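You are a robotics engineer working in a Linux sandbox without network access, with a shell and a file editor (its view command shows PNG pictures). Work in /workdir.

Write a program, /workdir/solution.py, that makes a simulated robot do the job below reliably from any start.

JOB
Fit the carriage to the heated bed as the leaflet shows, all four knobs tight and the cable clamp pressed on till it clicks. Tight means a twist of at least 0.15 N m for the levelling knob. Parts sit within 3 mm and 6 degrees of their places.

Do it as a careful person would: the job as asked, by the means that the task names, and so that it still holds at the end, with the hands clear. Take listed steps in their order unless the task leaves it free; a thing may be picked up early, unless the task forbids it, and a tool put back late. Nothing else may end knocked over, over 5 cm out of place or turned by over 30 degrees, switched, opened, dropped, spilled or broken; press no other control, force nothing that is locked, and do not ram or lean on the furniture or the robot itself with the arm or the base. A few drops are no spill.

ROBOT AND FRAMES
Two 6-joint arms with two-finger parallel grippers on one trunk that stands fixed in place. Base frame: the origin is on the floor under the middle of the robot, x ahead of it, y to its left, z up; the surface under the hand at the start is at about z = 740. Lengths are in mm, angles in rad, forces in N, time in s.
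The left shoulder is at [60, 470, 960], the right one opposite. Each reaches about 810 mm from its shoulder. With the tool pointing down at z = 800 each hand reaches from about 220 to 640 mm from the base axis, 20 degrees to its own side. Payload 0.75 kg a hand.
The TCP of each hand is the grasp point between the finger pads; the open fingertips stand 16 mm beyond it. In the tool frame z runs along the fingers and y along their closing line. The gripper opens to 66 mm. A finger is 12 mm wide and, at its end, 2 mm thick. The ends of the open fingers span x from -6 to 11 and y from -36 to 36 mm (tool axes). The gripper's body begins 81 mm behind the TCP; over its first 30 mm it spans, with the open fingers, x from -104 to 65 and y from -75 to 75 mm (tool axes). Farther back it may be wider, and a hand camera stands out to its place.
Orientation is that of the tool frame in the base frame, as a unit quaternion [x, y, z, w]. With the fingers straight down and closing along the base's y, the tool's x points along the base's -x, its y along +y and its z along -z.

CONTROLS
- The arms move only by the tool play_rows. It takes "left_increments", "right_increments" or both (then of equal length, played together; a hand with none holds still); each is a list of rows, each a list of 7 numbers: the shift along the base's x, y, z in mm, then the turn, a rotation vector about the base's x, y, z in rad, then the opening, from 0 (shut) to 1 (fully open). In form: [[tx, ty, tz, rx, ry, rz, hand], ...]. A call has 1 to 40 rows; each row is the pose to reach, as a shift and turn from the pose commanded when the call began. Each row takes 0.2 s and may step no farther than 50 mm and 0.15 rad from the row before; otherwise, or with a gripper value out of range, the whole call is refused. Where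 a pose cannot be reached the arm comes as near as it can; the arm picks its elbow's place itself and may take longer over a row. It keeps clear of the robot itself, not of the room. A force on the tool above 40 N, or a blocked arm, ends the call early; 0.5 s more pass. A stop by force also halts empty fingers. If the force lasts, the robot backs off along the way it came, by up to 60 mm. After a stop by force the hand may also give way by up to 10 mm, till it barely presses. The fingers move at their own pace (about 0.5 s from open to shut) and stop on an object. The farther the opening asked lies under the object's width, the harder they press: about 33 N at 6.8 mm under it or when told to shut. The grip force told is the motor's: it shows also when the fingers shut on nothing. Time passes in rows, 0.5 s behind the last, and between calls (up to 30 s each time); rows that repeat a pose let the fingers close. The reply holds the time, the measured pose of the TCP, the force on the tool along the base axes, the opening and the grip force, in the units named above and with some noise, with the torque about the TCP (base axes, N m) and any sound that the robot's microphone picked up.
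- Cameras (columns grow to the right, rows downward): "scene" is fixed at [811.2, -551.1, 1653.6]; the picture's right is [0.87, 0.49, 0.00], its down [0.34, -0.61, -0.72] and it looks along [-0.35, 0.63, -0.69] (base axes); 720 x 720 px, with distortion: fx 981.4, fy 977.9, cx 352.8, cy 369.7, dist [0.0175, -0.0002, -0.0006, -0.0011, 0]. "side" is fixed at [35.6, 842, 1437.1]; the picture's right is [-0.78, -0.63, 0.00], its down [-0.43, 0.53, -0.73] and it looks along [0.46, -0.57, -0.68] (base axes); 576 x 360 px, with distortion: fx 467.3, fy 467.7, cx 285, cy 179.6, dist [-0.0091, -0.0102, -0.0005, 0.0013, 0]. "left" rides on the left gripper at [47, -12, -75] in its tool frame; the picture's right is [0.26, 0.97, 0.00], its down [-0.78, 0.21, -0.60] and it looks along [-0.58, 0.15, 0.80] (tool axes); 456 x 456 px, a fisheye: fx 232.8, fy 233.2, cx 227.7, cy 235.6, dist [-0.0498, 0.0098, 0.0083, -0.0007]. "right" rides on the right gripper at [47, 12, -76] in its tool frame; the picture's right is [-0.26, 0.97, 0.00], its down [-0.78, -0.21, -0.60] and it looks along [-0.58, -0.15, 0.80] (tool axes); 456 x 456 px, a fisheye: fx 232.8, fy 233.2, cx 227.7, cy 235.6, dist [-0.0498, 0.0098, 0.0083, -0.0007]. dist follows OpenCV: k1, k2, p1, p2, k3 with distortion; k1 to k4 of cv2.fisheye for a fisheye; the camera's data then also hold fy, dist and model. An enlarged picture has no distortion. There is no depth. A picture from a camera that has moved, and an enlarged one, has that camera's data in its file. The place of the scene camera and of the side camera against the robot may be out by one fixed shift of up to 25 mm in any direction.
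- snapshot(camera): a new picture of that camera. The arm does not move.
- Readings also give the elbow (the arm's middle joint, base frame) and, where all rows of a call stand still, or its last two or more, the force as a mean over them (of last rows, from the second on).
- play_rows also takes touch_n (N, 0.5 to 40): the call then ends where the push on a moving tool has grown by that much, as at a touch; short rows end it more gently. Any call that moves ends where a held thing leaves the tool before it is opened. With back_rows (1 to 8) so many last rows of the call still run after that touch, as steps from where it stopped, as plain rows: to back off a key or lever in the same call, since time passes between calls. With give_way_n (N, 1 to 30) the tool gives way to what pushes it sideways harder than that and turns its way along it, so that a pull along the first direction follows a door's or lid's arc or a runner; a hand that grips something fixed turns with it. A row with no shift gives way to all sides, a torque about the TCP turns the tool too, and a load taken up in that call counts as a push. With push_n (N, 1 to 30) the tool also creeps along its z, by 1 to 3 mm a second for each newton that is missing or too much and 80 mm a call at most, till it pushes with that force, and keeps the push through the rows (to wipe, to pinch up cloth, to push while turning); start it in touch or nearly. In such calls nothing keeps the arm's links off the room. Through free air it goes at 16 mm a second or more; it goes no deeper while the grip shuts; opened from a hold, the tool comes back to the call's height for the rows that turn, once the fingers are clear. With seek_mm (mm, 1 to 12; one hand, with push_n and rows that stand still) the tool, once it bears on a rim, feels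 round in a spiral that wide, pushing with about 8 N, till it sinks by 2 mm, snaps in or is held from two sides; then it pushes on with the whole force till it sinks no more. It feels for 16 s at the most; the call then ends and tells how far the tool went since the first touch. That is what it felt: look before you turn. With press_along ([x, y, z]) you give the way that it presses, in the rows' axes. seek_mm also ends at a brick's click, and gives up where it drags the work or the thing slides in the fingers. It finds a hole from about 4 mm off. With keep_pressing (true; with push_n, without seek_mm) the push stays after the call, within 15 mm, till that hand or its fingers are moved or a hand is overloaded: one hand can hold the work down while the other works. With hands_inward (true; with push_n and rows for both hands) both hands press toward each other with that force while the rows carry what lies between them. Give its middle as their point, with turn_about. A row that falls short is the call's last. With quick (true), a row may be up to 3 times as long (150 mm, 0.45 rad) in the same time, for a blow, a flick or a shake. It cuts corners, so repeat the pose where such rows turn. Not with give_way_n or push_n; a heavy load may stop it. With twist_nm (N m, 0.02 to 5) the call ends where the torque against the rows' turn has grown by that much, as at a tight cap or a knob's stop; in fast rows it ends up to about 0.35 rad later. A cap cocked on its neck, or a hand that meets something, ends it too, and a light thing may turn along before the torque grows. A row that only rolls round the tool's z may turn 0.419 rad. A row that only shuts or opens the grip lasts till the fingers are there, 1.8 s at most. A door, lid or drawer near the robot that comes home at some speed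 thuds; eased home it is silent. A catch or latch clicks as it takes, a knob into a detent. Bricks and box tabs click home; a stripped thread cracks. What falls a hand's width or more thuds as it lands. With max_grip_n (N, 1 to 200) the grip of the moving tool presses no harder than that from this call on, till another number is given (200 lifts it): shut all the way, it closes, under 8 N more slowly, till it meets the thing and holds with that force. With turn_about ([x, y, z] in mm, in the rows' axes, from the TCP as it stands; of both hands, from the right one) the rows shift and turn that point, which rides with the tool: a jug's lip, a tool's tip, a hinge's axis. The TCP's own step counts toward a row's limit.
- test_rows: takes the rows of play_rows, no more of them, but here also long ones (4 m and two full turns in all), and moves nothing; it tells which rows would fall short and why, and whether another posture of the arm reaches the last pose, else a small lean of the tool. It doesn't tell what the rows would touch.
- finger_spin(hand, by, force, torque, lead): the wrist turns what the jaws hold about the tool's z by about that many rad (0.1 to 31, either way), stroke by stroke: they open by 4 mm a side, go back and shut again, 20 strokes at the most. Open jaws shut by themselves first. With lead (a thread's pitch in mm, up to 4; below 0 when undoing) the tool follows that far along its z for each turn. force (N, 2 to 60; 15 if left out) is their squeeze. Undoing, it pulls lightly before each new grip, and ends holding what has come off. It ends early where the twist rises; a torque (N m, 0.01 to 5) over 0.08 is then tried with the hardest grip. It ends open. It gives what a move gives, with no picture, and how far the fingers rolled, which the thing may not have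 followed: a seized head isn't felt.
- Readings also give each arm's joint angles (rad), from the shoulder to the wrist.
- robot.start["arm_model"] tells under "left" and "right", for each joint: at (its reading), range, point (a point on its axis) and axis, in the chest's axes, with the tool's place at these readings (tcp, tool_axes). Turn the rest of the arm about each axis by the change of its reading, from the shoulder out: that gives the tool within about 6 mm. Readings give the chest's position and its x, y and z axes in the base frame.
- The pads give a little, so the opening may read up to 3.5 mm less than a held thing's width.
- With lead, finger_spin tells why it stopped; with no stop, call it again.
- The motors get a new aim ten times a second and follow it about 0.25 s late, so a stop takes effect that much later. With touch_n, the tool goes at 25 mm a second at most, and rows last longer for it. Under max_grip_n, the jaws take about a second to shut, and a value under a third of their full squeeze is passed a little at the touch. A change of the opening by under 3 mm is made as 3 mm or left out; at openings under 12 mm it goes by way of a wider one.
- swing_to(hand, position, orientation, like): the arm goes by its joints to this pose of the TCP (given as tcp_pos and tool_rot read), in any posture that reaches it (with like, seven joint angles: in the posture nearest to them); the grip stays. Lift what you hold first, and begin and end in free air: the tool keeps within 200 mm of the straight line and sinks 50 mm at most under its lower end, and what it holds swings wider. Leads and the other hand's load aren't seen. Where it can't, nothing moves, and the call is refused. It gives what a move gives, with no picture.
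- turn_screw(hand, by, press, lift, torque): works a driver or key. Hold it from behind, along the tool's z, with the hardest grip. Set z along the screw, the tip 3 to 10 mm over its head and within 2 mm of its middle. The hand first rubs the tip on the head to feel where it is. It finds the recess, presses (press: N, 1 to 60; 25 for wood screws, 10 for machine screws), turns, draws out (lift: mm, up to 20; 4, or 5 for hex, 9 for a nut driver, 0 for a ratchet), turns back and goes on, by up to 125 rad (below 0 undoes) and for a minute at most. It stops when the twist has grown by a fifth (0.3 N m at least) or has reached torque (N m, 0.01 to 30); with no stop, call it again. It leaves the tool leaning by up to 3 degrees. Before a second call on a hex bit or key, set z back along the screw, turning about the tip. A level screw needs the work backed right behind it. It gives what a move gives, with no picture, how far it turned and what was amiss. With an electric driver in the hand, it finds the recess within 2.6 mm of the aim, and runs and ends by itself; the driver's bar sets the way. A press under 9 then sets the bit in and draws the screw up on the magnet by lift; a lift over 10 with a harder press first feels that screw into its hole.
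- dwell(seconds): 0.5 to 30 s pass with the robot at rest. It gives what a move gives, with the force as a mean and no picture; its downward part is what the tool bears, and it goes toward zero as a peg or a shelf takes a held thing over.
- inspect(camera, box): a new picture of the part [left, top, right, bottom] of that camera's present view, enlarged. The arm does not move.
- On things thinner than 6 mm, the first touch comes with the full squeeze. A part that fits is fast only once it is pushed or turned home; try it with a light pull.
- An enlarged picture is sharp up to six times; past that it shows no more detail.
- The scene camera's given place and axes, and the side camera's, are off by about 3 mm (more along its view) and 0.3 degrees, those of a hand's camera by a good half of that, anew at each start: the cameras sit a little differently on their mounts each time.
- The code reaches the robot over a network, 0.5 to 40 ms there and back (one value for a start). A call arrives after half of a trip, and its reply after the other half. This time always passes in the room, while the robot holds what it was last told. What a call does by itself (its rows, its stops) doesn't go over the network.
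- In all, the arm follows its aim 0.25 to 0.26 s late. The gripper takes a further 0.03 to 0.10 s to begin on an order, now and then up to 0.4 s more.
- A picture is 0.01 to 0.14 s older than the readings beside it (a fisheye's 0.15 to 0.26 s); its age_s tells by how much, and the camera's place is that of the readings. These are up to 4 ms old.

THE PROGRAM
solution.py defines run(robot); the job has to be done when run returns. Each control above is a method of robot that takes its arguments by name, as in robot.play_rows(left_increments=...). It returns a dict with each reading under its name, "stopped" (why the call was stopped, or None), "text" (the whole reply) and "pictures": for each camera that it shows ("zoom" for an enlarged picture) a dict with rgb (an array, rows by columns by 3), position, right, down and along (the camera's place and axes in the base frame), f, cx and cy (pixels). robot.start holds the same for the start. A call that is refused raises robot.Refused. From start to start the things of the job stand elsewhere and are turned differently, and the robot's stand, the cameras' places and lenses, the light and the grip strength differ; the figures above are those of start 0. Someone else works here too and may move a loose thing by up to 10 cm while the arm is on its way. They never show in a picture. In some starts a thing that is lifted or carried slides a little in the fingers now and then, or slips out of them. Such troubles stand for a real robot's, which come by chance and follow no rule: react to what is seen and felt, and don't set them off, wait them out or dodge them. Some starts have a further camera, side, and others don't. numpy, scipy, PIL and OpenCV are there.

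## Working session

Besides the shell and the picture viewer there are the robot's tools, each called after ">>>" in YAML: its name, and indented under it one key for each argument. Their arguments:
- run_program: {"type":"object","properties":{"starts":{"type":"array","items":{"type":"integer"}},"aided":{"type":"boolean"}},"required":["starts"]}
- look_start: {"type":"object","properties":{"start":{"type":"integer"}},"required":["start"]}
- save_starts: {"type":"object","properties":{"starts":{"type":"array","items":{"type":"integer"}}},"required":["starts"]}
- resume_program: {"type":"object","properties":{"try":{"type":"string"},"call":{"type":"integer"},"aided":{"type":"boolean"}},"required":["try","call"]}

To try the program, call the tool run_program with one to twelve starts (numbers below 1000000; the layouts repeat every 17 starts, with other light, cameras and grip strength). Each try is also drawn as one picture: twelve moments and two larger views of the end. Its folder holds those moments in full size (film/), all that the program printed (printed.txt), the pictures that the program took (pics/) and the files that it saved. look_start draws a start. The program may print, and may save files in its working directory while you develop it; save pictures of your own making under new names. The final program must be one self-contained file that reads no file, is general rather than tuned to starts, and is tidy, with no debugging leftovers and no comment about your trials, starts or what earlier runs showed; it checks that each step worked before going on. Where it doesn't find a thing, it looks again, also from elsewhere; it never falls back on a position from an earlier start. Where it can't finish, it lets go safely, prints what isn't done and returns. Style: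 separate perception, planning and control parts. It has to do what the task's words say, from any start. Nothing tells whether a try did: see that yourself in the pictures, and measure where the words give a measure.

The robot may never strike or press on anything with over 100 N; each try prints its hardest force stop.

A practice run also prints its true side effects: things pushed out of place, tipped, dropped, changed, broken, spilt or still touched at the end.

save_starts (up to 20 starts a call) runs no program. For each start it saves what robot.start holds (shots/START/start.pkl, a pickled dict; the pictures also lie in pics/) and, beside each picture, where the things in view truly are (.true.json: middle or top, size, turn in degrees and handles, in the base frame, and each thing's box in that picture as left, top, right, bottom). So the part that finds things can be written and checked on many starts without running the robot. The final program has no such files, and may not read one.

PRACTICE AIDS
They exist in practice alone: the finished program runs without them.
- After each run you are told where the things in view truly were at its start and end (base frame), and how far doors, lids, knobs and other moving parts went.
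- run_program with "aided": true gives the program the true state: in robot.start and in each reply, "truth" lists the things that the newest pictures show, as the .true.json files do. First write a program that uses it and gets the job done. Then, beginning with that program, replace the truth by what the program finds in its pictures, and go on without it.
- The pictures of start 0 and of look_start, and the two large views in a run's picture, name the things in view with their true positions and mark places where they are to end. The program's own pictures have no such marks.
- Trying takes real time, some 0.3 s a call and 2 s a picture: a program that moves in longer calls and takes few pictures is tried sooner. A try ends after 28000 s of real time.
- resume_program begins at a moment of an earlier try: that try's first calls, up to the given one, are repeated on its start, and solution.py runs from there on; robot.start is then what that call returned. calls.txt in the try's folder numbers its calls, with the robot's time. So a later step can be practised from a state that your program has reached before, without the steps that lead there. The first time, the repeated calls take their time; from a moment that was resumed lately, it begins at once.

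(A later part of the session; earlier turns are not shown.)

```bash
cd /workdir && cat src/25_parts.py src/30_finding.py
```

```text
# =============================================================================
# The parts, the steps, and what is known about the table
# =============================================================================

class Kind:
    """A sort of part.

    `solids` bound it. `turns` are the yaws that leave it the same, `grips` the
    hand's yaws on it with the width there, `tips` the height of the fingertips
    above its underside, and `squeeze` the most it is gripped with (N).
    """

    def __init__(self, name, edges, solids, turns, grips, tips=4.0, squeeze=200):
        self.name, self.edges, self.turns, self.grips, self.tips, self.squeeze = name, edges, turns, grips, tips, squeeze
        self.points = np.vstack(solids)
        self.bodies = [hull(solid) for solid in solids]
        self.height = self.points[:, 2].max()
        self.radius = length(self.points[:, :2]).max()


ALL_ROUND = np.arange(24) * np.pi / 12
CARRIAGE_ARMS = [box([-113, -11, 0], [113, 11, PLATE]) @ about_z(angle) for angle in (np.pi / 4, -np.pi / 4)]

CLAMP = Kind("cable clamp", clamp_edges, [block(CLAMP_SIZE)], (0, np.pi),
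             [(quarter * np.pi / 2, CLAMP_SIZE[1 - quarter % 2]) for quarter in range(4)])
SPACER = Kind("spacer", spacer_edges, [drum(SPACER_RADIUS, 0, SPACER_HEIGHT)], ALL_ROUND,
              [(yaw, 2 * SPACER_RADIUS) for yaw in ALL_ROUND], squeeze=14)
CARRIAGE = Kind("carriage", carriage_edges, [box([-44, -44, 0], [44, 44, PLATE])] + CARRIAGE_ARMS + CARRIAGE_BLOCKS,
                (0,), [(yaw, HANDLE_SIZE[0]) for yaw in (np.pi / 2, -np.pi / 2)], tips=10.0)
KNOB = Kind("knob", knob_edges, [drum(KNOB_RADIUS + 0.6, KNOB_HUB, KNOB_HEIGHT), drum(6, 0, KNOB_HUB)], ALL_ROUND,
            [(yaw, 2 * KNOB_RADIUS) for yaw in ALL_ROUND])
SMALL_KINDS = (CLAMP, SPACER, KNOB)

BED_BODIES = [hull(box([-BED_HALF, -BED_HALF, 0], [BED_HALF, BED_HALF, BED_TOP]))]
BED_FITTINGS = [hull(box([-15, 52, 0], [15, 117, PIN_TIP + 1]))] + [hull(drum(3, 0, STUD_TIP) + stud) for stud in STUDS]

# A part's place on the bed, and the height of the pins or studs that it goes over.
Step = namedtuple("Step", "kind seat tip")
STEPS = ([Step(CLAMP, tuple(CLAMP_SITE), PIN_TIP)]
         + [Step(SPACER, tuple(stud + BED_TOP * UP), STUD_TIP) for stud in STUDS]
         + [Step(CARRIAGE, (0, 0, CARRIAGE_SEAT), STUD_TIP)]
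         + [Step(KNOB, tuple(stud + KNOB_SEAT * UP), STUD_TIP) for stud in STUDS])


class Part:
    def __init__(self, kind, where):
        self.kind, self.pose = kind, where

    @property
    def place(self):
        return self.pose[:3, 3]

    @property
    def points(self):
        return apply(self.pose, self.kind.points)

    @property
    def bodies(self):
        return carried(self.pose, self.kind.bodies)


class Bench:
    """The bed with the steps fitted to it, the loose parts, and the leaflet's body."""

    def __init__(self):
        self.bed = None
        self.fitted, self.loose, self.leaflet = [], [], []

    def seated(self, step):
        return Part(step.kind, self.bed @ pose(step.seat))

    def fittings(self, but=None):
        """The bodies on the bed, in its own frame."""
        return BED_FITTINGS + [body for step in self.fitted if step is not but
                               for body in carried(pose(step.seat), step.kind.bodies)]

    def on_bed(self, but=None):
        return carried(self.bed, self.fittings(but))

    def bed_edges(self, eye):
        """The bed's edges that show past what is on it."""
        edges = bed_edges(eye)
        return edges[unhidden(edges[:, POINT], eye, self.fittings())]

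    def bodies(self, but=None):
        """Everything that a hand must keep clear of, except one part or step."""
        loose = [body for part in self.loose if part is not but for body in part.bodies]
        return carried(self.bed, BED_BODIES) + self.on_bed(but) + loose + self.leaflet

    def spares(self, kind):
        return [part for part in self.loose if part.kind is kind]


# =============================================================================
# Perception: finding things
# =============================================================================

# The part of the table that belongs to this job; another kit lies to its right.
AREA_LOW, AREA_HIGH = np.array([230.0, -225.0]), np.array([800.0, 720.0])

Colours = namedtuple("Colours", "yellow red orange blue table white")
Blob = namedtuple("Blob", "middle yaw long wide whole")


def colour_masks(rgb):
    logs = np.log(cv2.GaussianBlur(rgb, (0, 0), 0.8) + 8)
    red, blue = logs[..., 0] - logs[..., 1], logs[..., 2] - logs[..., 1]
    lit, cool = rgb.max(-1) > 35, blue - red
    table = lit & (cool > 0.2) & (red < 0)
    usual = min(np.median(cool[table]), 0.55) if table.any() else 0.45
    bright = np.median(logs[..., 1][table]) if table.any() else 4.8
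    warm = lit & (red > 0.3)
    return Colours(yellow=lit & (blue < -0.55) & (red < 0.3),
                   red=warm & (blue > -0.4 * red), orange=warm & (blue <= -0.4 * red),
                   blue=table & (cool > usual + 0.27), table=table,
                   white=(np.abs(cool) < 0.2) & (logs[..., 1] > bright + 0.25))


def blobs(view, mask, z):
    """The patches of a mask, laid onto level `z`, that lie in the job's area."""
    count, labels = cv2.connectedComponents(mask.astype(np.uint8))
    found = []
    for label in np.nonzero(np.bincount(labels.ravel(), minlength=count) >= 14)[0][1:]:
        patch = labels == label
        outline = max(cv2.findContours(patch.astype(np.uint8), cv2.RETR_EXTERNAL, cv2.CHAIN_APPROX_NONE)[0], key=len)
        points = view.on_level(outline[:, 0].astype(float), z)
        middle, sides, angle = cv2.minAreaRect(points[:, :2].astype(np.float32))
        if (middle > AREA_LOW).all() and (middle < AREA_HIGH).all():
            yaw = np.radians(angle) + (sides[1] > sides[0]) * np.pi / 2
            whole = view.sees(points + 0.15 * (points - [*middle, z])).all()
            found.append((Blob(np.array(middle), yaw, max(sides), min(sides), whole), patch))
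    return found


def best_fit(fits):
    return max(fits, key=lambda fit: fit.count * fit.share, default=None)


def fit_bed(view, model, guess, doubt, lean):
    """The bed near `guess`. Its track repeats, so it only counts once the outline and label fit."""
    reaches = [reach for reach in (12, 8, 5, 3.5) if reach < 2 * doubt] + [2.5, 2.5, 1.5, 0.8]
    return fit_pose(view, model, guess, reaches, shift=doubt, lean=lean, spin=0.02 * doubt)


def find_bed(view, model, lean):
    """The bed, by its yellow label; `lean` is how far the camera may be tipped."""
    fits = []
    for label, _ in blobs(view, colour_masks(view.rgb).yellow, TABLE + BED_TOP):
        if 58 < label.long < 88 and 10 < label.wide < 28:
            for yaw in (label.yaw, label.yaw + np.pi):
                fit = fit_bed(view, model, standing(label.middle, yaw) @ pose([0, 72.7, 0]), 10, lean)
                fits.append(fit_bed(view, model, fit.pose, 5, lean))
    best = best_fit(fits)
    return best if best and best.share > 0.6 and best.count > 120 else None


def bearings_show(view, carriage):
    """How much darker the carriage is where its bearings should be than where none should."""
    spots = np.array([[-32, 23], [-32, -23], [-32, 30], [-32, -30], [32, 0]])
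    here, there = (view.colours(view.project(apply(carriage, np.c_[sign * spots, np.full(5, 15.0)]))[None])
                   for sign in (1, -1))
    return there.mean() - here.mean()


def find_carriage(view, colours):
    """The carriage on the table, by its yellow handle."""
    fits = []
    for handle, _ in blobs(view, colours.yellow, TABLE + HANDLE_SIZE[2] - 3):
        if 18 < handle.long < 48 and handle.wide > 7 and view.sees(np.r_[handle.middle, TABLE + HANDLE_SIZE[2]])[0]:
            for turn in np.radians(np.arange(-45, 45, 10)):
                fits.append(fit_pose(view, carriage_edges, standing(handle.middle, handle.yaw + turn),
                                     [9, 6, 4, 2, 1], shift=6, lean=0.01, spin=0.2))
    best = best_fit(fits)
    if not best or best.share < 0.5 or best.count < 100:
        return None
    choices = [best.pose @ pose(axes=about_z(quarter * np.pi / 2)) for quarter in range(4)]
    facing = max(choices, key=lambda choice: bearings_show(view, choice))
    return fit_pose(view, carriage_edges, facing, [2, 1], shift=3)


def good(fit, share=0.55, count=25):
    return fit is not None and fit.share >= share and fit.count >= count


def fit_standing(view, kind, guess, doubt):
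    """A part that stands upright within `doubt` mm of `guess`, whichever way its lobes or sides are turned."""
    turns = {KNOB: np.arange(4) * np.pi / 24, CLAMP: (0, 0.3, -0.3)}.get(kind, (0,))
    reaches = [reach for reach in (8, 5) if reach < 1.5 * doubt] + [3, 2, 1, 0.6]
    return best_fit([fit_pose(view, kind.edges, guess @ pose(axes=about_z(turn)), reaches, doubt, 0.004, 0.15)
                     for turn in turns])


def fit_held(view, kind, guess):
    """A part in the fingers, where it may have slid or tipped. They squeeze a spacer a little."""
    model, spin = (squeezed(kind.edges, 0.96), 0.001) if kind is SPACER else (kind.edges, 0.1)
    fit = fit_pose(view, model, guess, [5, 3, 2, 1, 0.6], 3, 0.008 if kind is CARRIAGE else 0.03, spin)
    if good(fit, 0.7):
        return fit
    starts = [guess @ pose([0, 0, -drop], rotation(np.multiply(axis, tip)))
              for drop in (0, 5) for axis, tip in (([0, 1, 0], -0.25), ([0, 1, 0], 0.25), ([1, 0, 0], -0.25),
                                                   ([1, 0, 0], 0.25), ([0, 0, 1], 0.26))]
    other = best_fit([fit_pose(view, model, start, [5, 3, 2, 1, 0.6], 5, 0.15, spin) for start in starts])
    return other if other.share > fit.share + 0.15 and other.count > fit.count else fit


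def coloured(colours, kind):
    return {CLAMP: colours.blue, SPACER: colours.orange, KNOB: colours.red}[kind]


def sighted_parts(view, colours):
    """Rough poses of the small parts whose colour and size show in a view."""
    parts = []
    for kind in SMALL_KINDS:
        level = TABLE + 0.6 * kind.height
        for blob, _ in blobs(view, coloured(colours, kind), level):
            near = length(np.r_[blob.middle, level] - view.pose[:3, 3]) < 480
            sized = blob.wide > 9 and 1.2 * kind.radius < blob.long < 2 * kind.radius + 35
            if near and sized and view.sees(np.r_[blob.middle, level])[0]:
                parts.append(Part(kind, standing(blob.middle, blob.yaw)))
    return parts


def shows_gone(view, colours, part):
    """Whether the view has a clear sight of a small part's place, and its colour is not there."""
    outline = view.project(part.points)
    if length(part.place - view.pose[:3, 3]) > 400 or not view.sees(part.points).all():
        return False
    inside = cv2.fillConvexPoly(np.zeros(view.size[::-1], np.uint8), cv2.convexHull(outline.astype(np.int32)), 1) > 0
    return coloured(colours, part.kind)[inside].mean() < 0.1


LEAFLET_SLOPE, LEAFLET_HEIGHT, LEAFLET_DEPTH, LEAFLET_WIDTH = 1.96, 265.0, 200.0, 420.0


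def find_leaflet(views):
    """The leaflet's body, by its foot: the straight border between the table and the white card behind it."""
    points = []
    for view in views:
        rgb, seen = view.from_above([700, 200, TABLE], 400, 2.0)
        colours = colour_masks(rgb)
        table, white = colours.table & seen, colours.white & seen
        rows, columns = np.nonzero(table[:, :-7] & table[:, 2:-5] & white[:, 5:-2] & ~table[:, 7:] & ~white[:, 3:-4])
        points.append(np.c_[300 + 2.0 * (columns + 4), -200 + 2.0 * rows])
    points = np.vstack(points)
    points = points[(points[:, 0] > 540) & (points[:, 0] < AREA_HIGH[0])]
    best = points[:0]
    for yaw in np.radians(np.arange(-30, 31)):
        depths = points @ about_z(yaw)[:2, 0]
        for depth in np.unique(np.round(depths / 2) * 2):
            near = np.abs(depths - depth) < 3.5
            best = points[near] if near.sum() > len(best) else best
    if len(best) < 40 or np.ptp(best[:, 1]) < 100:
        return []
    slope, offset = np.polyfit(best[:, 1], best[:, 0], 1)
    low, high = np.percentile(best[:, 1], [1, 99])
    middle = (low + high) / 2
    half = max(LEAFLET_WIDTH - (high - low) / 2, LEAFLET_WIDTH / 2 + 5)
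    section = (0, 0), (LEAFLET_HEIGHT / LEAFLET_SLOPE, LEAFLET_HEIGHT), (LEAFLET_DEPTH, 0)
    wedge = hull([[x, y, z] for x, z in section for y in (-half, half)])
    return carried(standing([offset + slope * middle, middle], -np.arctan(slope)), [wedge])
```

```bash
cd /workdir && cat src/40_kinematics.py src/50_planning.py src/60_arm.py
```

```text
# =============================================================================
# Planning: the arm's joints and their calibration
# =============================================================================

JOINTS = [0, 1, 3, 4, 5, 6]
LIMIT_MARGINS = np.array([0.1, 0.1, 0.4, 1.6, 0.1, 0.15])
LEVER = np.array([1.0, 1.0, 1.0, 200.0, 200.0, 200.0])


class Chain:
    """One arm's six joints, as the robot describes them."""

    def __init__(self, model, chest):
        axes = np.array(model["axis"])[JOINTS] @ chest[:3, :3].T
        self.axes = axes / length(axes)[:, None]
        self.points = apply(chest, np.array(model["point"])[JOINTS])
        self.home = np.array(model["at"])[JOINTS]
        self.limits = np.array(model["range"])[JOINTS]
        self.shoulder = self.points[1]
        self.tool = chest @ pose(model["tcp"], Rotation.from_matrix(np.array(model["tool_axes"]).T).as_matrix())

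    def links(self, joints):
        """How each link has moved from the described posture."""
        links = [np.eye(4)]
        for axis, point, angle in zip(self.axes, self.points, joints - self.home):
            turn = rotation(axis * angle)
            links.append(links[-1] @ pose(point - turn @ point, turn))
        return np.array(links[1:])

    def forward(self, joints):
        return self.links(joints)[-1] @ self.tool

    def reach(self, joints):
        return length(self.forward(joints)[:2, 3] - self.shoulder[:2])

    def slopes(self, joints):
        """The tool's pose, and its shift and turn by each joint."""
        links = self.links(joints)
        tool = links[-1] @ self.tool
        axes = np.einsum("nij,nj->ni", links[:, :3, :3], self.axes)
        points = np.einsum("nij,nj->ni", links[:, :3, :3], self.points) + links[:, :3, 3]
        return tool, np.c_[np.cross(axes, tool[:3, 3] - points), axes].T

    def solve(self, target, joints):
        """The joints that come nearest to `target`, starting from `joints`."""
        for _ in range(25):
            tool, slopes = self.slopes(joints)
            error, slopes = difference(target, tool) * LEVER, slopes * LEVER[:, None]
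            if np.abs(error).max() < 0.003:
                break
            step = np.linalg.solve(slopes.T @ slopes + 4 * np.eye(6), slopes.T @ error)
            joints = joints + step * min(1.0, 0.5 / np.abs(step).max())
        return joints

    def posture(self, target):
        """Joints for `target`, elbow up and well inside their limits, or None."""
        wrist = target[:3, 3] - target[:3, 2] * length(self.tool[:3, 3] - self.points[4]) - self.shoulder
        if length(wrist) > length(self.points[2] - self.shoulder) + length(self.points[4] - self.points[2]):
            return None
        seed = np.array([np.arctan2(wrist[1], wrist[0]) * self.axes[0, 2], 0.5, 1.2, 0.0, 1.2, 0.0])
        tool, slopes = self.slopes(seed)
        seed[5] = difference(target, tool)[3:] @ slopes[3:, 5]
        joints = self.solve(target, seed)
        joints[5] = wrapped(joints[5])
        inside = np.minimum(joints - self.limits[:, 0], self.limits[:, 1] - joints) > LIMIT_MARGINS
        return joints if inside.all() and length(difference(target, self.forward(joints)) * LEVER) < 0.1 else None


Sight = namedtuple("Sight", "joints placed spread")


def whitener(sight):
    """Weights for the error of a pose in the camera frame, allowing for the arm's own play."""
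    swing = np.eye(6)
    swing[:3, 3:] = np.cross(np.eye(3), sight.placed[:3, 3]).T
    play = swing @ np.diag([0.5] * 3 + [0.0025] * 3) ** 2 @ swing.T
    return np.linalg.inv(np.linalg.cholesky(sight.spread + play))


class Calibration:
    """What the motors do not tell: the joints' zero errors, the camera's seat, and how the two arms' frames differ."""

    SPREADS = np.array([0.012] * 3 + [0.04] * 3 + [1.5] * 3 + [0.003] * 3)

    def __init__(self, chain, mount):
        self.chain, self.given_mount = chain, mount
        self.errors = np.zeros(12)
        self.base = np.eye(4)

    @property
    def offsets(self):
        return self.errors[:6]

    @property
    def mount(self):
        return moved(self.given_mount, self.errors[6:])

    def tool(self, joints):
        return self.base @ self.chain.forward(joints + self.offsets)

    def camera(self, joints):
        return self.tool(joints) @ self.mount

    def posture(self, target):
        joints = self.chain.posture(inverse(self.base) @ target)
        return None if joints is None else joints - self.offsets

    def solve(self, target, joints):
        return self.chain.solve(inverse(self.base) @ target, joints + self.offsets) - self.offsets

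    def adjust(self, sights, bed):
        """Fit the errors to sights of the bed, which lies flat near `bed`. Returns its pose and the sights' misfits."""
        weights = [whitener(sight) for sight in sights]
        spreads = np.r_[self.SPREADS, 30, 30, 1.0, 0.15]

        def lying(values):
            return moved(levelled(bed), np.r_[values[12:15], 0, 0, values[15]])

        def misfits(scaled):
            self.errors = (scaled * spreads)[:12]
            flat = lying(scaled * spreads)
            return np.array([weight @ difference(sight.placed, inverse(self.camera(sight.joints)) @ flat)
                             for sight, weight in zip(sights, weights)])

        start = np.r_[self.errors, np.zeros(4)] / spreads
        best = least_squares(lambda scaled: np.r_[misfits(scaled).ravel(), scaled], start,
                             loss="soft_l1", f_scale=2.0).x
        return lying(best * spreads), length(misfits(best))


# =============================================================================
# Planning: where the hand goes
# =============================================================================

CRUISE = 60.0
ROOM = 8.0
STROKE = 2.75

Grasp = namedtuple("Grasp", "tool opening width tilt")


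def hand_yaw(tool):
    return np.arctan2(-tool[0, 1], tool[1, 1])


def cruising(tool, load=None):
    """The pose over `tool` at which the fingers and their load pass above everything."""
    points = np.array([[0, 0, FINGERTIP]]) if load is None else load.points
    return shifted(tool, (TABLE + CRUISE - apply(tool, points)[:, 2].min()) * UP)


def clearance(tool, opening, bodies):
    points = apply(tool, hand_points(opening))
    return gap(points, bodies), points[:, 2].min() - TABLE


def crowding(tool, opening, bodies):
    """What it costs to come so close to the bodies; no price is enough for touching them or the table."""
    room, floor = clearance(tool, opening, bodies)
    return np.inf if room < 0.5 or floor < -1.5 else (max(0.0, ROOM - room) / ROOM) ** 2


def reaches(arm, tool, spare=3.0):
    """Whether the arm gets to a pose and to the cruising height above it, with some mm to spare."""
    outward = np.r_[(tool[:2, 3] - arm.chain.shoulder[:2]), 0]
    further = shifted(tool, spare * outward / length(outward))
    return all(arm.posture(shifted(further, height * UP)) is not None for height in (CRUISE, 0))


def gripping(part, yaw, tilt=0.0, tips=None):
    """The tool's pose with the middle of its pads on the part."""
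    height = (part.kind.tips if tips is None else tips) + FINGERTIP * np.cos(tilt) + 6 * np.sin(tilt)
    return hand(part.place + height * UP - 9 * np.sin(tilt) * about_z(yaw)[:, 0], yaw, tilt)


def plan_grasps(arm, part, bench, steepest):
    """The ways to take a part, best first: upright, clear of its neighbours, and with little turning."""
    bodies, options = bench.bodies(but=part), []
    for turn, width in part.kind.grips:
        yaw = yaw_of(part.pose) + turn
        for tilt in np.arange(0, steepest + 0.01, 0.05):
            tool = gripping(part, yaw, tilt)
            if reaches(arm, tool):
                turning = abs(wrapped(yaw - hand_yaw(arm.tool)))
                for play, price in ((10, 0),) if part.kind is CARRIAGE else ((15, 0), (9, 0.3)):
                    cost = tilt + price + 0.08 * turning + crowding(tool, width + play, bodies)
                    options.append((cost, Grasp(tool, width + play, width, tilt)))
                break
    return [grasp for cost, grasp in sorted(options, key=lambda option: option[0]) if np.isfinite(cost)]


def plan_seat(arm, load, opening, step, bench):
    """The held part's pose on its seat (bed frame), turned so that the camera is over the bed; or None."""
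    bodies, options = bench.bodies(), []
    for turn in step.kind.turns:
        seat = pose(step.seat, about_z(turn))
        tool = bench.bed @ seat @ inverse(load.pose)
        if reaches(arm, tool) and abs(arm.posture(tool)[5]) < STROKE:
            camera_side = tool[:3, 0] @ bench.bed[:3, :3] @ np.array(step.seat) / (length(step.seat[:2]) + 1)
            options.append((0.3 * camera_side + crowding(tool, opening, bodies), seat))
    cost, seat = min(options, key=lambda option: option[0], default=(np.inf, None))
    return seat if np.isfinite(cost) else None


def plan_fetch(arm, part, step, bench):
    """A grasp with which the part can also be fitted, or None."""
    for grasp in plan_grasps(arm, part, bench, 0.45 if part.kind in (SPACER, KNOB) else 0.3)[:6]:
        load = Part(part.kind, inverse(grasp.tool) @ part.pose)
        if plan_seat(arm, load, grasp.opening, step, bench) is not None:
            return grasp
    return None


def plan_spot(arm, builder, load, opening, bench):
    """A free place near the hand where its load can stand, and be taken from straight above by the builder."""
    here, bodies, spots = arm.tool @ load.pose, bench.bodies(), []
    for x in np.arange(290, 560, 15):
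        for y in np.arange(-110, 590, 15):
            part = Part(load.kind, standing([x, y], yaw_of(here)))
            room = gap(part.points, bodies)
            if room > 8 and part.points[:, 0].min() > 275:
                spots.append((length(part.place - here[:3, 3]) + 10 * max(0.0, 40 - room), part))
    for _, part in sorted(spots, key=lambda spot: spot[0]):
        if reaches(builder, gripping(part, 0.0), spare=12):
            for turn in (0, 0.4, -0.4, 0.8, -0.8):
                spot = part.pose @ pose(axes=about_z(turn))
                tool = spot @ inverse(load.pose)
                lift = max(0.0, 1 - clearance(tool, opening, [])[1]) * UP
                if reaches(arm, tool) and crowding(shifted(tool, lift), opening, bodies) < 0.1:
                    return shifted(spot, lift)
    return None


def plan_route(arm, target, load, bench):
    """Waypoints: up to the cruising height, across, and down. The hand turns well away from the leaflet."""
    first, last = (max(tool, cruising(tool, load), key=lambda way: way[2, 3]) for tool in (arm.tool, target))
    for back in (0, 50, 100, 150):
        ends = [shifted(tool, [min(0.0, max(-back, 400 - tool[0, 3])), 0, 0]) for tool in (first, last)]
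        way = arm.straight_way(*ends, np.linspace(0, 1, 14))
        rooms = [gap(apply(tool, hand_points(FULL_OPENING)), bench.leaflet) for tool in way]
        if min(rooms) >= min(rooms[0] - 3, rooms[-1] - 3, 25):
            break
    route = [arm.tool, first, *ends, last, target]
    return [tool for before, tool in zip(route, route[1:]) if length(difference(tool, before) * LEVER) > 4]


def plan_stroke(arm, knob, opening, tips, bodies):
    """The longest range of the roll joint over which the open hand stays clear round a knob."""
    joints = arm.posture(gripping(knob, 0.0, tips=tips))
    if joints is None:
        return None
    best = run = []
    for roll in np.linspace(-STROKE, STROKE, 23):
        free = clearance(arm.calibration.tool(np.r_[joints[:5], roll]), opening, bodies)[0] > 0
        run = run + [roll] if free else []
        best = max(best, run, key=len)
    return (best[0], best[-1]) if len(best) > 4 else None


def plan_sights(arm, view, bed, count):
    """Poses that show the bed well, in postures as unlike one another as can be."""
    marks = bed_edges(UP)[::12, POINT]
    options = []
    for x in np.arange(290, bed[0, 3] + 61, 70):
        for y in bed[1, 3] + np.arange(-320, 241, 80):
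            for z, yaw, tilt in ((z, yaw, tilt) for z in (130, 210) for yaw in ALL_ROUND[::2] for tilt in (0, 0.4)):
                tool = hand([x, y, TABLE + z], yaw, tilt)
                placed = inverse(tool @ arm.calibration.mount) @ bed
                if length(placed[:3, 3]) < 430 and view.shows(apply(placed, marks)).mean() > 0.6:
                    joints = arm.posture(tool)
                    if joints is not None and abs(joints[5]) < STROKE:
                        options.append((joints * [1, 1, 1, 1, 1, 0.6], length(placed[:3, 3]), tool))
    chosen = []
    for _ in range(min(count, len(options))):
        taken = [arm.joints * [1, 1, 1, 1, 1, 0.6]] + [option[0] for option in chosen]
        chosen.append(max(options, key=lambda option: length(option[0] - taken).min() / option[1]))
    return [tool for joints, _, tool in sorted(chosen, key=lambda option: option[0][5])]


# =============================================================================
# Control: one arm
# =============================================================================

# A joint rests off its command by its sag, give or take its friction (rad).
# The shoulder's sag and friction also grow with the reach (rad per mm).
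SAG, REACH_SAG = np.array([0, 0, -7, 0, 0, 0]) * 1e-3, -50e-6
FRICTION, REACH_FRICTION = np.array([3, 8.5, 7, 2, 4, 3]) * 1e-3, 23e-6
SHOULDER_STIFFNESS, ELBOW_STIFFNESS = 206e3, 330e3
STEERING = [1, 3, 4, 5]
PACE = 1.2


class Trouble(Exception):
    """A step did not work; it may be tried again."""


class Arm:
    """An arm that is steered by where its tool truly is. Its `load` is placed in the tool frame."""

    def __init__(self, robot, side):
        self.robot, self.side = robot, side
        start = robot.start
        chest = pose(start["chest position"], np.array(start["chest axes"], float).T)
        self.chain = Chain(start["arm_model"][side], chest)
        self.heard = []
        self._read(start)
        self.aim = self.chain.forward(self.joints)
        self.calibration = Calibration(self.chain, inverse(self.aim) @ camera_pose(start["pictures"][side]))
        self.calibrated = False
        self.lens = View(start["pictures"][side], np.eye(4))
        self.opening = FULL_OPENING
        self.load = self.grasp = None

    # Readings

    def _read(self, reply):
        """Take in a reply; the tool's finer reading refines the rounded joint angles."""
        self.reply, self.rested = reply, False
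        self.width = reply[self.side + "_grip_width"]
        if reply.get("heard"):
            self.heard.append(str(reply["heard"]))
        joints = np.array(reply[self.side + "_joint angles"])[JOINTS]
        told = pose(reply[self.side + "_tcp_pos"], Rotation.from_quat(reply[self.side + "_tool_rot"]).as_matrix())
        tool, slopes = self.chain.slopes(joints)
        sigmas = np.array([0.05] * 3 + [6e-4] * 3 + [3e-4] * 6)
        self.joints = joints + np.linalg.lstsq(np.vstack([slopes, np.eye(6)]) / sigmas[:, None],
                                               np.r_[difference(told, tool), np.zeros(6)] / sigmas, rcond=None)[0]

    @property
    def snapped(self):
        return any("snap" in sound for sound in self.heard)

    @property
    def tool(self):
        return self.calibration.tool(self.joints)

    @property
    def held(self):
        return Part(self.load.kind, self.tool @ self.load.pose)

    @property
    def lag(self):
        return self.chain.solve(self.aim, self.joints) - self.joints

    def usual_lag(self, joints, way=0):
        """The lag with which the joints come to rest after moving each its `way`."""
        reach = self.chain.reach(joints) * np.eye(6)[1]
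        return SAG + REACH_SAG * reach + way * (FRICTION + REACH_FRICTION * reach)

    @property
    def bearing_down(self):
        """How hard (N) the tool bears on something, by the shoulder's lag; the force readings are much noisier."""
        return (self.lag - self.usual_lag(self.joints, 1))[1] * SHOULDER_STIFFNESS / self.chain.reach(self.joints)

    def posture(self, target):
        return self.calibration.posture(target)

    def _joints_for(self, target):
        """Like `posture`, but also at the edge of the arm's range, next to where it stands."""
        joints = self.posture(target)
        return self.calibration.solve(target, self.joints) if joints is None else joints

    def straight_way(self, first, last, shares):
        """Poses on the line between two poses, turning as the joints do."""
        start, end = self._joints_for(first), self._joints_for(last)
        return [pose(first[:3, 3] + share * (last[:3, 3] - first[:3, 3]),
                     self.calibration.tool(start + share * (end - start))[:3, :3]) for share in shares]

    # Pictures

    @property
    def camera(self):
        return self.calibration.camera(self.joints)

    def _rest(self):
        if not self.rested:
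            self._read(self.robot.dwell(seconds=0.5))
        self.rested = True

    def _view(self, picture, fingers):
        blockers = carried(inverse(self.calibration.mount), finger_bodies(self.width)) if fingers else []
        return View(picture, self.camera, blockers)

    def look(self):
        self._rest()
        return self._view(self.robot.snapshot(camera=self.side)["pictures"][self.side], True)

    def look_closely(self, points, fingers=True):
        """An enlargement of the part of the picture that holds `points`."""
        self._rest()
        pixels = np.clip(self.lens.pixels(apply(inverse(self.camera), points)), 0, self.lens.size)
        half = np.clip(0.6 * np.ptp(pixels, axis=0).max(), 38, 150)
        middle = np.clip((pixels.min(0) + pixels.max(0)) / 2, half, self.lens.size - half)
        area = [int(value) for value in np.r_[middle - half, middle + half]]
        return self._view(self.robot.inspect(camera=self.side, box=area)["pictures"]["zoom"], fingers)

    # Motion

    def play(self, aims, **options):
        """Command poses, in the motors' own terms. Tells whether all were played."""
        for first in range(0, len(aims), 40):
            rows = [[*map(float, difference(aim, self.aim)), float(self.opening / FULL_OPENING)]
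                    for aim in aims[first:first + 40]]
            self._read(self.robot.play_rows(**{self.side + "_increments": rows}, **options))
            self.aim = aims[first:first + 40][-1]
            if self.reply["stopped"] or "out of reach" in self.reply["text"]:
                self.relax()
                return False
        return True

    def swing(self, joints):
        """Command the joints themselves; rows are followed less exactly, and only add to the last command."""
        aim = self.chain.forward(joints)
        self._read(self.robot.swing_to(hand=self.side, position=aim[:3, 3].tolist(),
                                       orientation=Rotation.from_matrix(aim[:3, :3]).as_quat().tolist(),
                                       like=np.insert(joints, 2, 0.0).tolist()))
        self.aim = aim

    def relax(self):
        """Command the pose that the arm stands in."""
        try:
            self.swing(self.joints + self.usual_lag(self.joints))
        except self.robot.Refused:
            self.aim = self.chain.forward(self.joints)

    def move(self, target, speed=150.0):
        """Go straight to `target` through free air, starting and stopping gently."""
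        joints, lag = self.joints, self.lag
        change = self._joints_for(target) - joints
        way = np.clip(change / 0.01, -1, 1)
        end_lag = lag + np.abs(way) * (self.usual_lag(joints + change, np.sign(way)) - lag)
        distance, turn = length(target[:3, 3] - self.tool[:3, 3]), np.abs(change) @ [1, 0.4, 0.4, 1, 0.4, 1]
        count = int(1.6 * max(distance / (0.2 * speed), turn / 0.13)) + 2
        shares = (1 - np.cos(np.linspace(0, np.pi, count + 1)[1:])) / 2
        aims = []
        for share, waypoint in zip(shares, self.straight_way(self.tool, target, shares)):
            joints = self.calibration.solve(waypoint, joints)
            aims.append(self.chain.forward(joints + lag + np.sqrt(share) * (end_lag - lag)))
        if not self.play(aims + aims[-1:]):
            raise Trouble("the arm was stopped on its way")

    def nudge(self, step):
        """Shift and turn the command by a small step."""
        step = np.r_[step, np.zeros(6 - len(step))]
        rows = int(max(length(step[:3]) / 2.5, length(step[3:]) / 0.05)) + 1
        aims = [moved(self.aim, step * (row + 1) / rows) for row in range(rows)]
        if not self.play(aims + aims[-1:]):
            raise Trouble("the arm met something")

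    def settle(self, target, across, upright=1.0, turn=0.015):
        """Sink to `target` down a narrowing funnel, in steps small enough for the joints' friction."""
        for attempt in range(30):
            error = difference(target, self.tool)
            off, height, twist, slack = length(error[:2]), -error[2], length(error[3:]), max(1, attempt / 12)
            if off < across * slack and twist < turn * slack and -upright * slack - 1 < height < upright * slack:
                return
            step = 0.5 * error
            step[:2] *= off > 0.6 * across
            step[3:] *= twist > 0.6 * turn
            step[2] *= height < -upright - 1 or (height > upright and off < across * slack + 0.25 * height)
            self.nudge(np.clip(step, -8, 8))
        raise Trouble("the hand does not get to its place")

    def load_slopes(self, joints):
        """The load's shift along x, y and z, and its yaw, by each joint."""
        tool, slopes = self.chain.slopes(joints + self.calibration.offsets)
        return np.vstack([slopes[:3] + np.cross(slopes[3:].T, tool[:3, :3] @ self.load.place).T, slopes[5]])

    def above(self, place, height):
        """The tool's pose from which the shoulder alone sinks the load by `height` to `place`."""
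        joints = self._joints_for(place @ inverse(self.load.pose))
        return self.calibration.tool(joints + np.eye(6)[1] * height / self.load_slopes(joints)[2, 1])

    def thread(self, entry, depth):
        """Bring the load `depth` mm past `entry`. Tells whether it got there without bearing on anything.

        A joint that starts to move does so with a jump. So the shoulder alone
        lowers the load, and the wrist, whose jumps count least, steers it.
        """
        lever = self.load.kind.radius if len(self.load.kind.turns) < 3 else 0.0
        for attempt in range(90):
            error = difference(entry, self.held.pose)[[0, 1, 2, 5]]
            height = -error[2]
            if height <= -depth or self.bearing_down > (4 if height < 2.5 else 7):
                return height <= -depth
            slopes = self.load_slopes(self.joints)[:, STEERING]
            steps = np.linalg.solve(slopes, error * [1, 1, height > 0, lever > 0])
            misses = np.abs(steps[1:]) * np.r_[length(slopes[:2, 1:3].T), 0.7 * lever]
            slack = max(1.0, attempt / 25)
            lag = self.lag
            if height < 0 or length(misses) < 0.5 * slack + 0.2 * max(0.0, height - 3):
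                lag[1] -= PACE / slopes[2, 0]
            lag[3:] += np.clip(0.6 * steps[1:], -0.006, 0.006) * (misses > 0.28 * slack)
            self.swing(self.joints + np.r_[lag[:3], np.clip(lag[3:], -0.018, 0.018)])
        raise Trouble("the hand does not get to its place")

    def lower(self, to, pace=PACE):
        """Sink the load steadily till it is at `to` or bears on something."""
        for _ in range(40):
            error, force = difference(to, self.held.pose), self.bearing_down
            if error[2] >= 0 or force > 6:
                return
            self.nudge(np.r_[np.clip(0.25 * error[:2], -0.4, 0.4) * (force < 2), -pace])

    def press(self, force):
        """Bear straight down with about this force (N). A lowered aim would push outward too, and drag the work."""
        torques = -force * self.chain.slopes(self.joints)[1][2]
        twists = np.r_[0, torques[1] / SHOULDER_STIFFNESS, torques[2] / ELBOW_STIFFNESS, 0, 0, 0]
        self.swing(self.joints + self.usual_lag(self.joints, np.sign(twists)) + twists)

    def roll(self, to, pace=0.4, **options):
        """Turn only the last joint. Tells whether it got there."""
        by = self.joints[5] + self.lag[5] - to
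        count = int(abs(by) / pace) + 1
        aims = [self.aim @ pose(axes=about_z(by * (row + 1) / count)) for row in range(count)]
        return self.play(aims + aims[-1:], **options)

    def set_opening(self, opening, **options):
        self.opening = float(np.clip(opening, 0, FULL_OPENING))
        self.play([self.aim] * 3, **options)
```

```bash
cd /workdir && cat src/70_job.py
```

```text
# =============================================================================
# Control: the job
# =============================================================================

PARKS = {"left": hand([330, 540, 1000]), "right": hand([260, -400, 1020])}
BED_LOOKOUTS = [hand([430, 290, 970]), hand([340, 190, 970]), hand([400, 400, 970], 0.5), hand([330, 300, 990], -0.8)]
# The first three cover the table; the others show what the fingers or another part hid.
LOOKOUTS = [hand([370, 490, 950]), hand([440, 150, 930], -0.4, 0.3), hand([330, 60, 950], -0.2),
            hand([340, 20, 920], -1.2, 0.3), hand([450, 120, 900], 0.9), hand([480, 300, 930], -1.4, 0.2),
            hand([330, 280, 950], 0.2), hand([480, 500, 930], 0.9, 0.2)]
TRIES = 6
HOVER = 10.0
TURNING_OPENING, TURNING_TIPS = 50.0, 6.5
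TIGHT = 0.22


class Job:
    def __init__(self, robot):
        self.left, self.right = Arm(robot, "left"), Arm(robot, "right")
        self.bench = Bench()
        self.fastened = []

    def run(self):
        for arm in (self.right, self.left):
            arm.relax()
        for step in STEPS:
            self.insist(step)

    def insist(self, step):
        """Do a step; after a mishap, get ready anew and try again."""
        for attempt in range(TRIES):
            try:
                if attempt or not self.left.calibrated:
                    self.get_ready()
                return self.carry_out(step, attempt > 0)
            except Trouble as trouble:
                print(f"{step.kind.name}: {trouble}")
        raise Trouble(f"the {step.kind.name} could not be fitted")

    def get_ready(self):
        """Empty the hands, and look the table over."""
        self.withdraw()
        self.find_bed()
        if not self.left.calibrated:
            self.calibrate(self.left)
        self.survey()

    def withdraw(self):
        for arm in (self.right, self.left):
            if arm.load is not None and self.holds(arm):
                self.put_down(arm)
            elif arm.opening == 0:
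                self.release(arm)
        self.travel(self.right, PARKS["right"])

    def undone(self):
        return ([f"{step.kind.name} not fitted" for step in STEPS if step not in self.bench.fitted]
                + [f"{step.kind.name} not fastened" for step in self.bench.fitted
                   if step.kind in (CLAMP, KNOB) and step not in self.fastened])

    # Looking

    def find_bed(self):
        arm = self.left
        for lookout in BED_LOOKOUTS:
            self.travel(arm, lookout)
            view = arm.look()
            if arm.calibrated and self.refit_bed(view):
                return
            fit = find_bed(view, self.bench.bed_edges, 0.01 if arm.calibrated else 0.08)
            if fit:
                self.bench.bed = fit.pose
                return
        raise Trouble("the bed is not to be seen")

    def refit_bed(self, view, held=()):
        """Follow the bed, which slides easily. Tells whether it was seen."""
        bench = self.bench
        view = view.past(held)
        for doubt in (3, 10):
            fit = fit_bed(view, bench.bed_edges, levelled(bench.bed), doubt, 0.01)
            fit = fit_bed(view, bench.bed_edges, fit.pose, 1.5, 0.01)
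            if good(fit, 0.6, 100):
                bench.bed = fit.pose
                return True
        return False

    def sight_bed(self, arm, bed):
        """The bed as an arm with unknown errors sees it, from afar in an enlargement; or None."""
        view, model = arm.look(), self.bench.bed_edges
        fit = fit_bed(view, model, fit_bed(view, model, bed, 10, 0.05).pose, 3, 0.05)
        if not good(fit, 0.75, 150):
            fit = find_bed(view, model, 0.08)
        if fit and length(fit.pose[:3, 3] - view.pose[:3, 3]) > 260:
            close = arm.look_closely(apply(fit.pose, STUDS))
            fit = fit_bed(close, model, fit_bed(close, model, fit.pose, 6, 0.05).pose, 2, 0.05)
        return Sight(arm.joints, inverse(view.pose) @ fit.pose, fit.spread) if good(fit, 0.5, 120) else None

    def calibrate(self, arm):
        """Learn the arm's errors from sights of the bed. The left arm's frame is the one that counts."""
        bed, sights, misfits = self.bench.bed, [], []
        for target in plan_sights(arm, arm.look(), bed, 10):
            self.travel(arm, target)
            sight = self.sight_bed(arm, bed)
            if sight:
                sights.append(sight)
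                bed, misfits = arm.calibration.adjust(sights, bed)
        sights = [sight for sight, misfit in zip(sights, misfits) if misfit < 7]
        if len(sights) < (5 if arm is self.left else 3):
            raise Trouble(f"the {arm.side} arm sees too little of the bed")
        bed, _ = arm.calibration.adjust(sights, bed)
        arm.calibrated = True
        if arm is self.left:
            self.bench.bed = bed
        else:
            arm.calibration.base = levelled(self.bench.bed) @ inverse(levelled(bed))

    def survey(self):
        """Look the table over till the leaflet and all the parts still needed are known."""
        arm, bench, views = self.left, self.bench, []
        needed = [step.kind for step in STEPS if step not in bench.fitted]
        for lookout in LOOKOUTS:
            self.travel(arm, lookout)
            views.append(arm.look())
            bench.leaflet = find_leaflet(views) or bench.leaflet
            self.notice(arm, views[-1])
            if len(views) >= 3 and bench.leaflet and all(len(bench.spares(k)) >= needed.count(k) for k in needed):
                return

    def notice(self, arm, view):
        """Bring the loose parts up to date with a view."""
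        bench, colours = self.bench, colour_masks(view.rgb)
        view = view.past(bench.on_bed() + bench.leaflet)
        bench.loose = [part for part in bench.loose if part.kind is CARRIAGE or not shows_gone(view, colours, part)]
        for rough in sighted_parts(view, colours):
            doubt = 5 + length(rough.place - view.pose[:3, 3]) / 40
            if all(length(part.place - rough.place) > doubt + (part.kind is not rough.kind) * part.kind.radius / 2
                   for part in bench.loose if part.kind is not CARRIAGE):
                fit = fit_standing(arm.look_closely(rough.points), rough.kind, rough.pose, 8)
                if good(fit):
                    self.record(Part(rough.kind, fit.pose))
        if not bench.spares(CARRIAGE) and all(step.kind is not CARRIAGE for step in bench.fitted):
            fit = find_carriage(view, colours)
            if fit:
                self.record(Part(CARRIAGE, fit.pose))

    def record(self, seen):
        for part in self.bench.spares(seen.kind):
            if length(part.place - seen.place) < seen.kind.radius + 7:
                part.pose = seen.pose
                return
        self.bench.loose.append(seen)

    @staticmethod
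    def look_at(arm, part, fingers=True):
        return arm.look() if part.kind is CARRIAGE else arm.look_closely(part.points, fingers)

    def measure(self, arm, part, doubt):
        """Place a standing part exactly. Tells whether it is there."""
        fit = fit_standing(self.look_at(arm, part), part.kind, part.pose, doubt)
        if good(fit):
            part.pose = fit.pose
        return good(fit)

    def measure_load(self, arm, share=0.4):
        """See how the load lies in the fingers now."""
        if not self.holds(arm):
            raise Trouble("it is no longer in the fingers")
        fit = fit_held(self.look_at(arm, arm.held, fingers=False), arm.load.kind, arm.held.pose)
        if not good(fit, share, 20):
            raise Trouble("it lies askew in the fingers")
        arm.load.pose = inverse(arm.tool) @ fit.pose

    def see_seated(self, step):
        """The part of a step, if it shows on its pins or studs from above or from two more sides."""
        arm, bench = self.left, self.bench
        for turn in (None, 0.0, 1.2, -1.2):
            if turn is not None:
                tool = gripping(bench.seated(step), turn)
                if not reaches(arm, tool, spare=0):
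                    continue
                arm.opening = FULL_OPENING
                self.travel(arm, shifted(cruising(tool), 10 * UP))
            view = arm.look()
            part = bench.seated(step)
            self.refit_bed(view, part.bodies)
            part = bench.seated(step)
            if step.kind is not CARRIAGE and shows_gone(view, colour_masks(view.rgb), part):
                break
            part.pose = shifted(part.pose, 3 * UP * (step.kind is KNOB))
            if self.measure(arm, part, 5):
                off = apply(inverse(bench.bed), part.place) - step.seat
                if length(off[:2]) < 2.5 and -4 < off[2] < (9 if step.kind is KNOB else 3.5):
                    return part
        return None

    # Handling

    def travel(self, arm, target):
        for waypoint in plan_route(arm, target, arm.load, self.bench):
            arm.move(waypoint)

    @staticmethod
    def holds(arm):
        return arm.grasp.width - 6 < arm.width < arm.grasp.width + 4

    @staticmethod
    def close_on(arm, grasp, squeeze=200, within=0.9):
        """Come down round a thing from above and grip it."""
        over = shifted(grasp.tool, 22 * UP)
        if arm.tool[2, 3] > over[2, 3]:
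            arm.move(over, 70)
        arm.settle(grasp.tool, across=within, upright=within)
        arm.grasp = grasp
        arm.set_opening(0, max_grip_n=squeeze)
        if not Job.holds(arm):
            raise Trouble("the fingers did not take it")

    def release(self, arm):
        arm.relax()
        arm.set_opening(arm.grasp.opening)
        arm.load = None
        self.travel(arm, cruising(arm.tool))

    def pick(self, arm, part, plan):
        """Take a part, measured afresh from above it; `plan` gives the grasp. Tells whether it was still to be had."""
        grasp = plan()
        for _ in range(4):
            arm.opening = grasp.opening
            self.travel(arm, cruising(grasp.tool))
            view = arm.look()
            self.notice(arm, view)
            if part not in self.bench.loose or not self.measure(arm, part, 8):
                self.bench.loose = [other for other in self.bench.loose if other is not part]
                return False
            looked_from, grasp = grasp.tool, plan()
            if grasp is None:
                return False
            change = difference(grasp.tool, looked_from)
            if length(change[:3]) < 12 and length(change[3:]) < 0.3:
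                break
        arm.opening = grasp.opening
        self.travel(arm, cruising(grasp.tool))
        self.close_on(arm, grasp, part.kind.squeeze)
        if part.kind is SPACER:
            part.pose = pose(part.place, about_z(hand_yaw(arm.tool)))
        self.bench.loose.remove(part)
        arm.load = Part(part.kind, inverse(arm.tool) @ part.pose)
        arm.load.pose[1, 3] = 0
        self.travel(arm, cruising(arm.tool, arm.load))
        self.measure_load(arm)
        return True

    def put_down(self, arm):
        spot = plan_spot(arm, self.left, arm.load, arm.grasp.opening, self.bench)
        if spot is None:
            raise Trouble("there is no room to put it down")
        self.travel(arm, shifted(spot @ inverse(arm.load.pose), HOVER * UP))
        arm.lower(shifted(spot, -0.5 * UP))
        self.bench.loose.append(Part(arm.load.kind, levelled(arm.held.pose)))
        self.release(arm)

    def bring_near(self, part):
        """Move a part to where the left hand takes it from straight above, with the arm that reaches it better."""
        def best_grasp(arm):
            return next(iter(plan_grasps(arm, part, self.bench, 0.7)), None)

        grasps = {arm: best_grasp(arm) for arm in (self.left, self.right)}
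        tilts = {arm: grasp.tilt + 0.15 * (arm is self.right) for arm, grasp in grasps.items() if grasp}
        if not tilts:
            raise Trouble("neither hand gets at it")
        arm = min(tilts, key=tilts.get)
        if arm is self.right:
            self.travel(self.left, PARKS["left"])
            if not arm.calibrated:
                self.calibrate(arm)
            if best_grasp(arm) is None:
                raise Trouble("the right hand does not get at it")
        if self.pick(arm, part, lambda: best_grasp(arm)):
            self.put_down(arm)
        self.travel(self.right, PARKS["right"])

    def fetch(self, step):
        """Take the nearest suitable part in the left hand."""
        arm, bench = self.left, self.bench
        for _ in range(8):
            if not bench.spares(step.kind):
                self.survey()
            spares = sorted(bench.spares(step.kind), key=lambda part: length(part.place - arm.chain.shoulder))
            if not spares:
                raise Trouble("none is to be seen")
            part = next((part for part in spares if plan_fetch(arm, part, step, bench)), None)
            if part is None:
                self.bring_near(spares[0])
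            elif self.pick(arm, part, lambda: plan_fetch(arm, part, step, bench)):
                return
        raise Trouble("there is no way to grip it")

    # The steps

    def carry_out(self, step, again):
        if step not in self.bench.fitted:
            self.fit(step, again)
        if step.kind in (CLAMP, KNOB):
            (self.click if step.kind is CLAMP else self.tighten)(step)
            self.fastened.append(step)

    def fit(self, step, again):
        if not (again and self.see_seated(step)):
            self.fetch(step)
            self.land(step)
            self.release(self.left)
            if not self.see_seated(step):
                raise Trouble("it did not stay on")
        self.bench.fitted.append(step)

    def land(self, step):
        """Lower the load over its pins or studs; go up and aim again if it does not enter."""
        arm, bench, rise = self.left, self.bench, step.tip - step.seat[2]
        misjudged = np.zeros(3)

        def entry():
            return shifted(bench.bed @ shifted(seat, rise * UP), misjudged)

        def look(share=0.4):
            self.measure_load(arm, share)
            if not self.refit_bed(arm.look(), arm.held.bodies):
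                raise Trouble("the bed is not where it was seen")

        for _ in range(8):
            seat = plan_seat(arm, arm.load, arm.grasp.opening, step, bench)
            if seat is None:
                raise Trouble("it cannot be fitted as it is held")
            self.travel(arm, cruising(arm.above(entry(), HOVER), arm.load))
            look()
            arm.settle(arm.above(entry(), HOVER), across=2.0, upright=2.0, turn=0.02)
            look()
            error = difference(arm.above(entry(), HOVER), arm.tool)
            if length(error[:2]) > 4 or length(error[3:]) > 0.04 or error[2] > HOVER - 4:
                continue
            if arm.thread(entry(), 4.0) and step.kind is not KNOB:
                arm.lower(bench.bed @ shifted(seat, 1.5 * UP), 2.4 if rise > 12 else PACE)
            look(share=0.2)
            error = difference(entry(), arm.held.pose)
            if error[2] > (8 if rise > 12 else 2.5) and length(error[:2]) < 3.5:
                return
            # The height at which it met the tip tells how far its distance from the camera was misjudged.
            sight = arm.held.place - arm.camera[:3, 3]
            misjudged = sight / sight[2] * np.clip(misjudged[2] - error[2], -2, 2)
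        raise Trouble("it does not go on")

    def revisit(self, step):
        """Look at a fitted part from above."""
        self.travel(self.left, cruising(gripping(self.bench.seated(step), self.free_yaw(step))))
        part = self.see_seated(step)
        if part is None:
            self.bench.fitted.remove(step)
            raise Trouble("it is no longer on")
        return part

    def free_yaw(self, step):
        """The hand's present yaw if it can stand so over a seat, or else one facing away from the robot."""
        yaw = hand_yaw(self.left.tool)
        return yaw if reaches(self.left, gripping(self.bench.seated(step), yaw), spare=0) else 0.0

    def click(self, step):
        """Press on the clamp with the shut fingers, harder and harder, till it is heard to snap in."""
        arm = self.left
        if arm.snapped:
            return
        clamp = self.revisit(step)
        top = shifted(gripping(clamp, hand_yaw(arm.tool), tips=CLAMP.height), 3 * UP)
        arm.set_opening(0)
        arm.move(shifted(top, 12 * UP), 70)
        arm.settle(top, across=1.5)
        for force in (1, 2, 4, 8, 12, 16, 20, 24, 27, 30, 32):
            arm.press(force)
            if arm.snapped or arm.reply["stopped"]:
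                break
        arm.relax()
        self.travel(arm, cruising(arm.tool))
        arm.set_opening(FULL_OPENING)
        self.revisit(step)
        if not arm.snapped:
            raise Trouble("it did not click")

    def tighten(self, step):
        """Turn a knob stroke by stroke, centring on it afresh each time, till it resists a new grip at once."""
        arm, bench = self.left, self.bench
        arm.opening = TURNING_OPENING
        knob = self.revisit(step)
        arm.opening = TURNING_OPENING
        stroke = plan_stroke(arm, knob, arm.opening, TURNING_TIPS, bench.bodies(but=step))
        if stroke is None:
            raise Trouble("there is no room to turn it")
        self.travel(arm, cruising(gripping(knob, hand_yaw(arm.tool))))
        seat = bench.seated(step).place[2]
        for _ in range(int(60 / (stroke[1] - stroke[0])) + 3):
            if arm.joints[5] < stroke[0] + 1.2:
                arm.roll(stroke[1])
            tool = gripping(knob, hand_yaw(arm.tool), tips=TURNING_TIPS)
            self.close_on(arm, Grasp(tool, TURNING_OPENING, 2 * KNOB_RADIUS, 0.0), within=1.4)
            began = arm.joints[5]
            resisted = not arm.roll(stroke[0], 0.4 if knob.place[2] > seat + 3 else 0.2, twist_nm=TIGHT)
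            arm.set_opening(TURNING_OPENING)
            if not self.measure(arm, knob, 4):
                raise Trouble("it is not where it was turned")
            if resisted and began - arm.joints[5] < 0.8 and knob.place[2] < seat + 3:
                return self.travel(arm, cruising(arm.tool))
        raise Trouble("it does not get tight")


def run(robot):
    job = Job(robot)
    for action in (job.run, job.withdraw, lambda: job.travel(job.left, PARKS["left"])):
        try:
            action()
        except (Trouble, robot.Refused) as trouble:
            print(f"Stopped: {trouble}")
    print("Not done: " + ", ".join(job.undone()) if job.undone() else "The carriage is fitted.")
```

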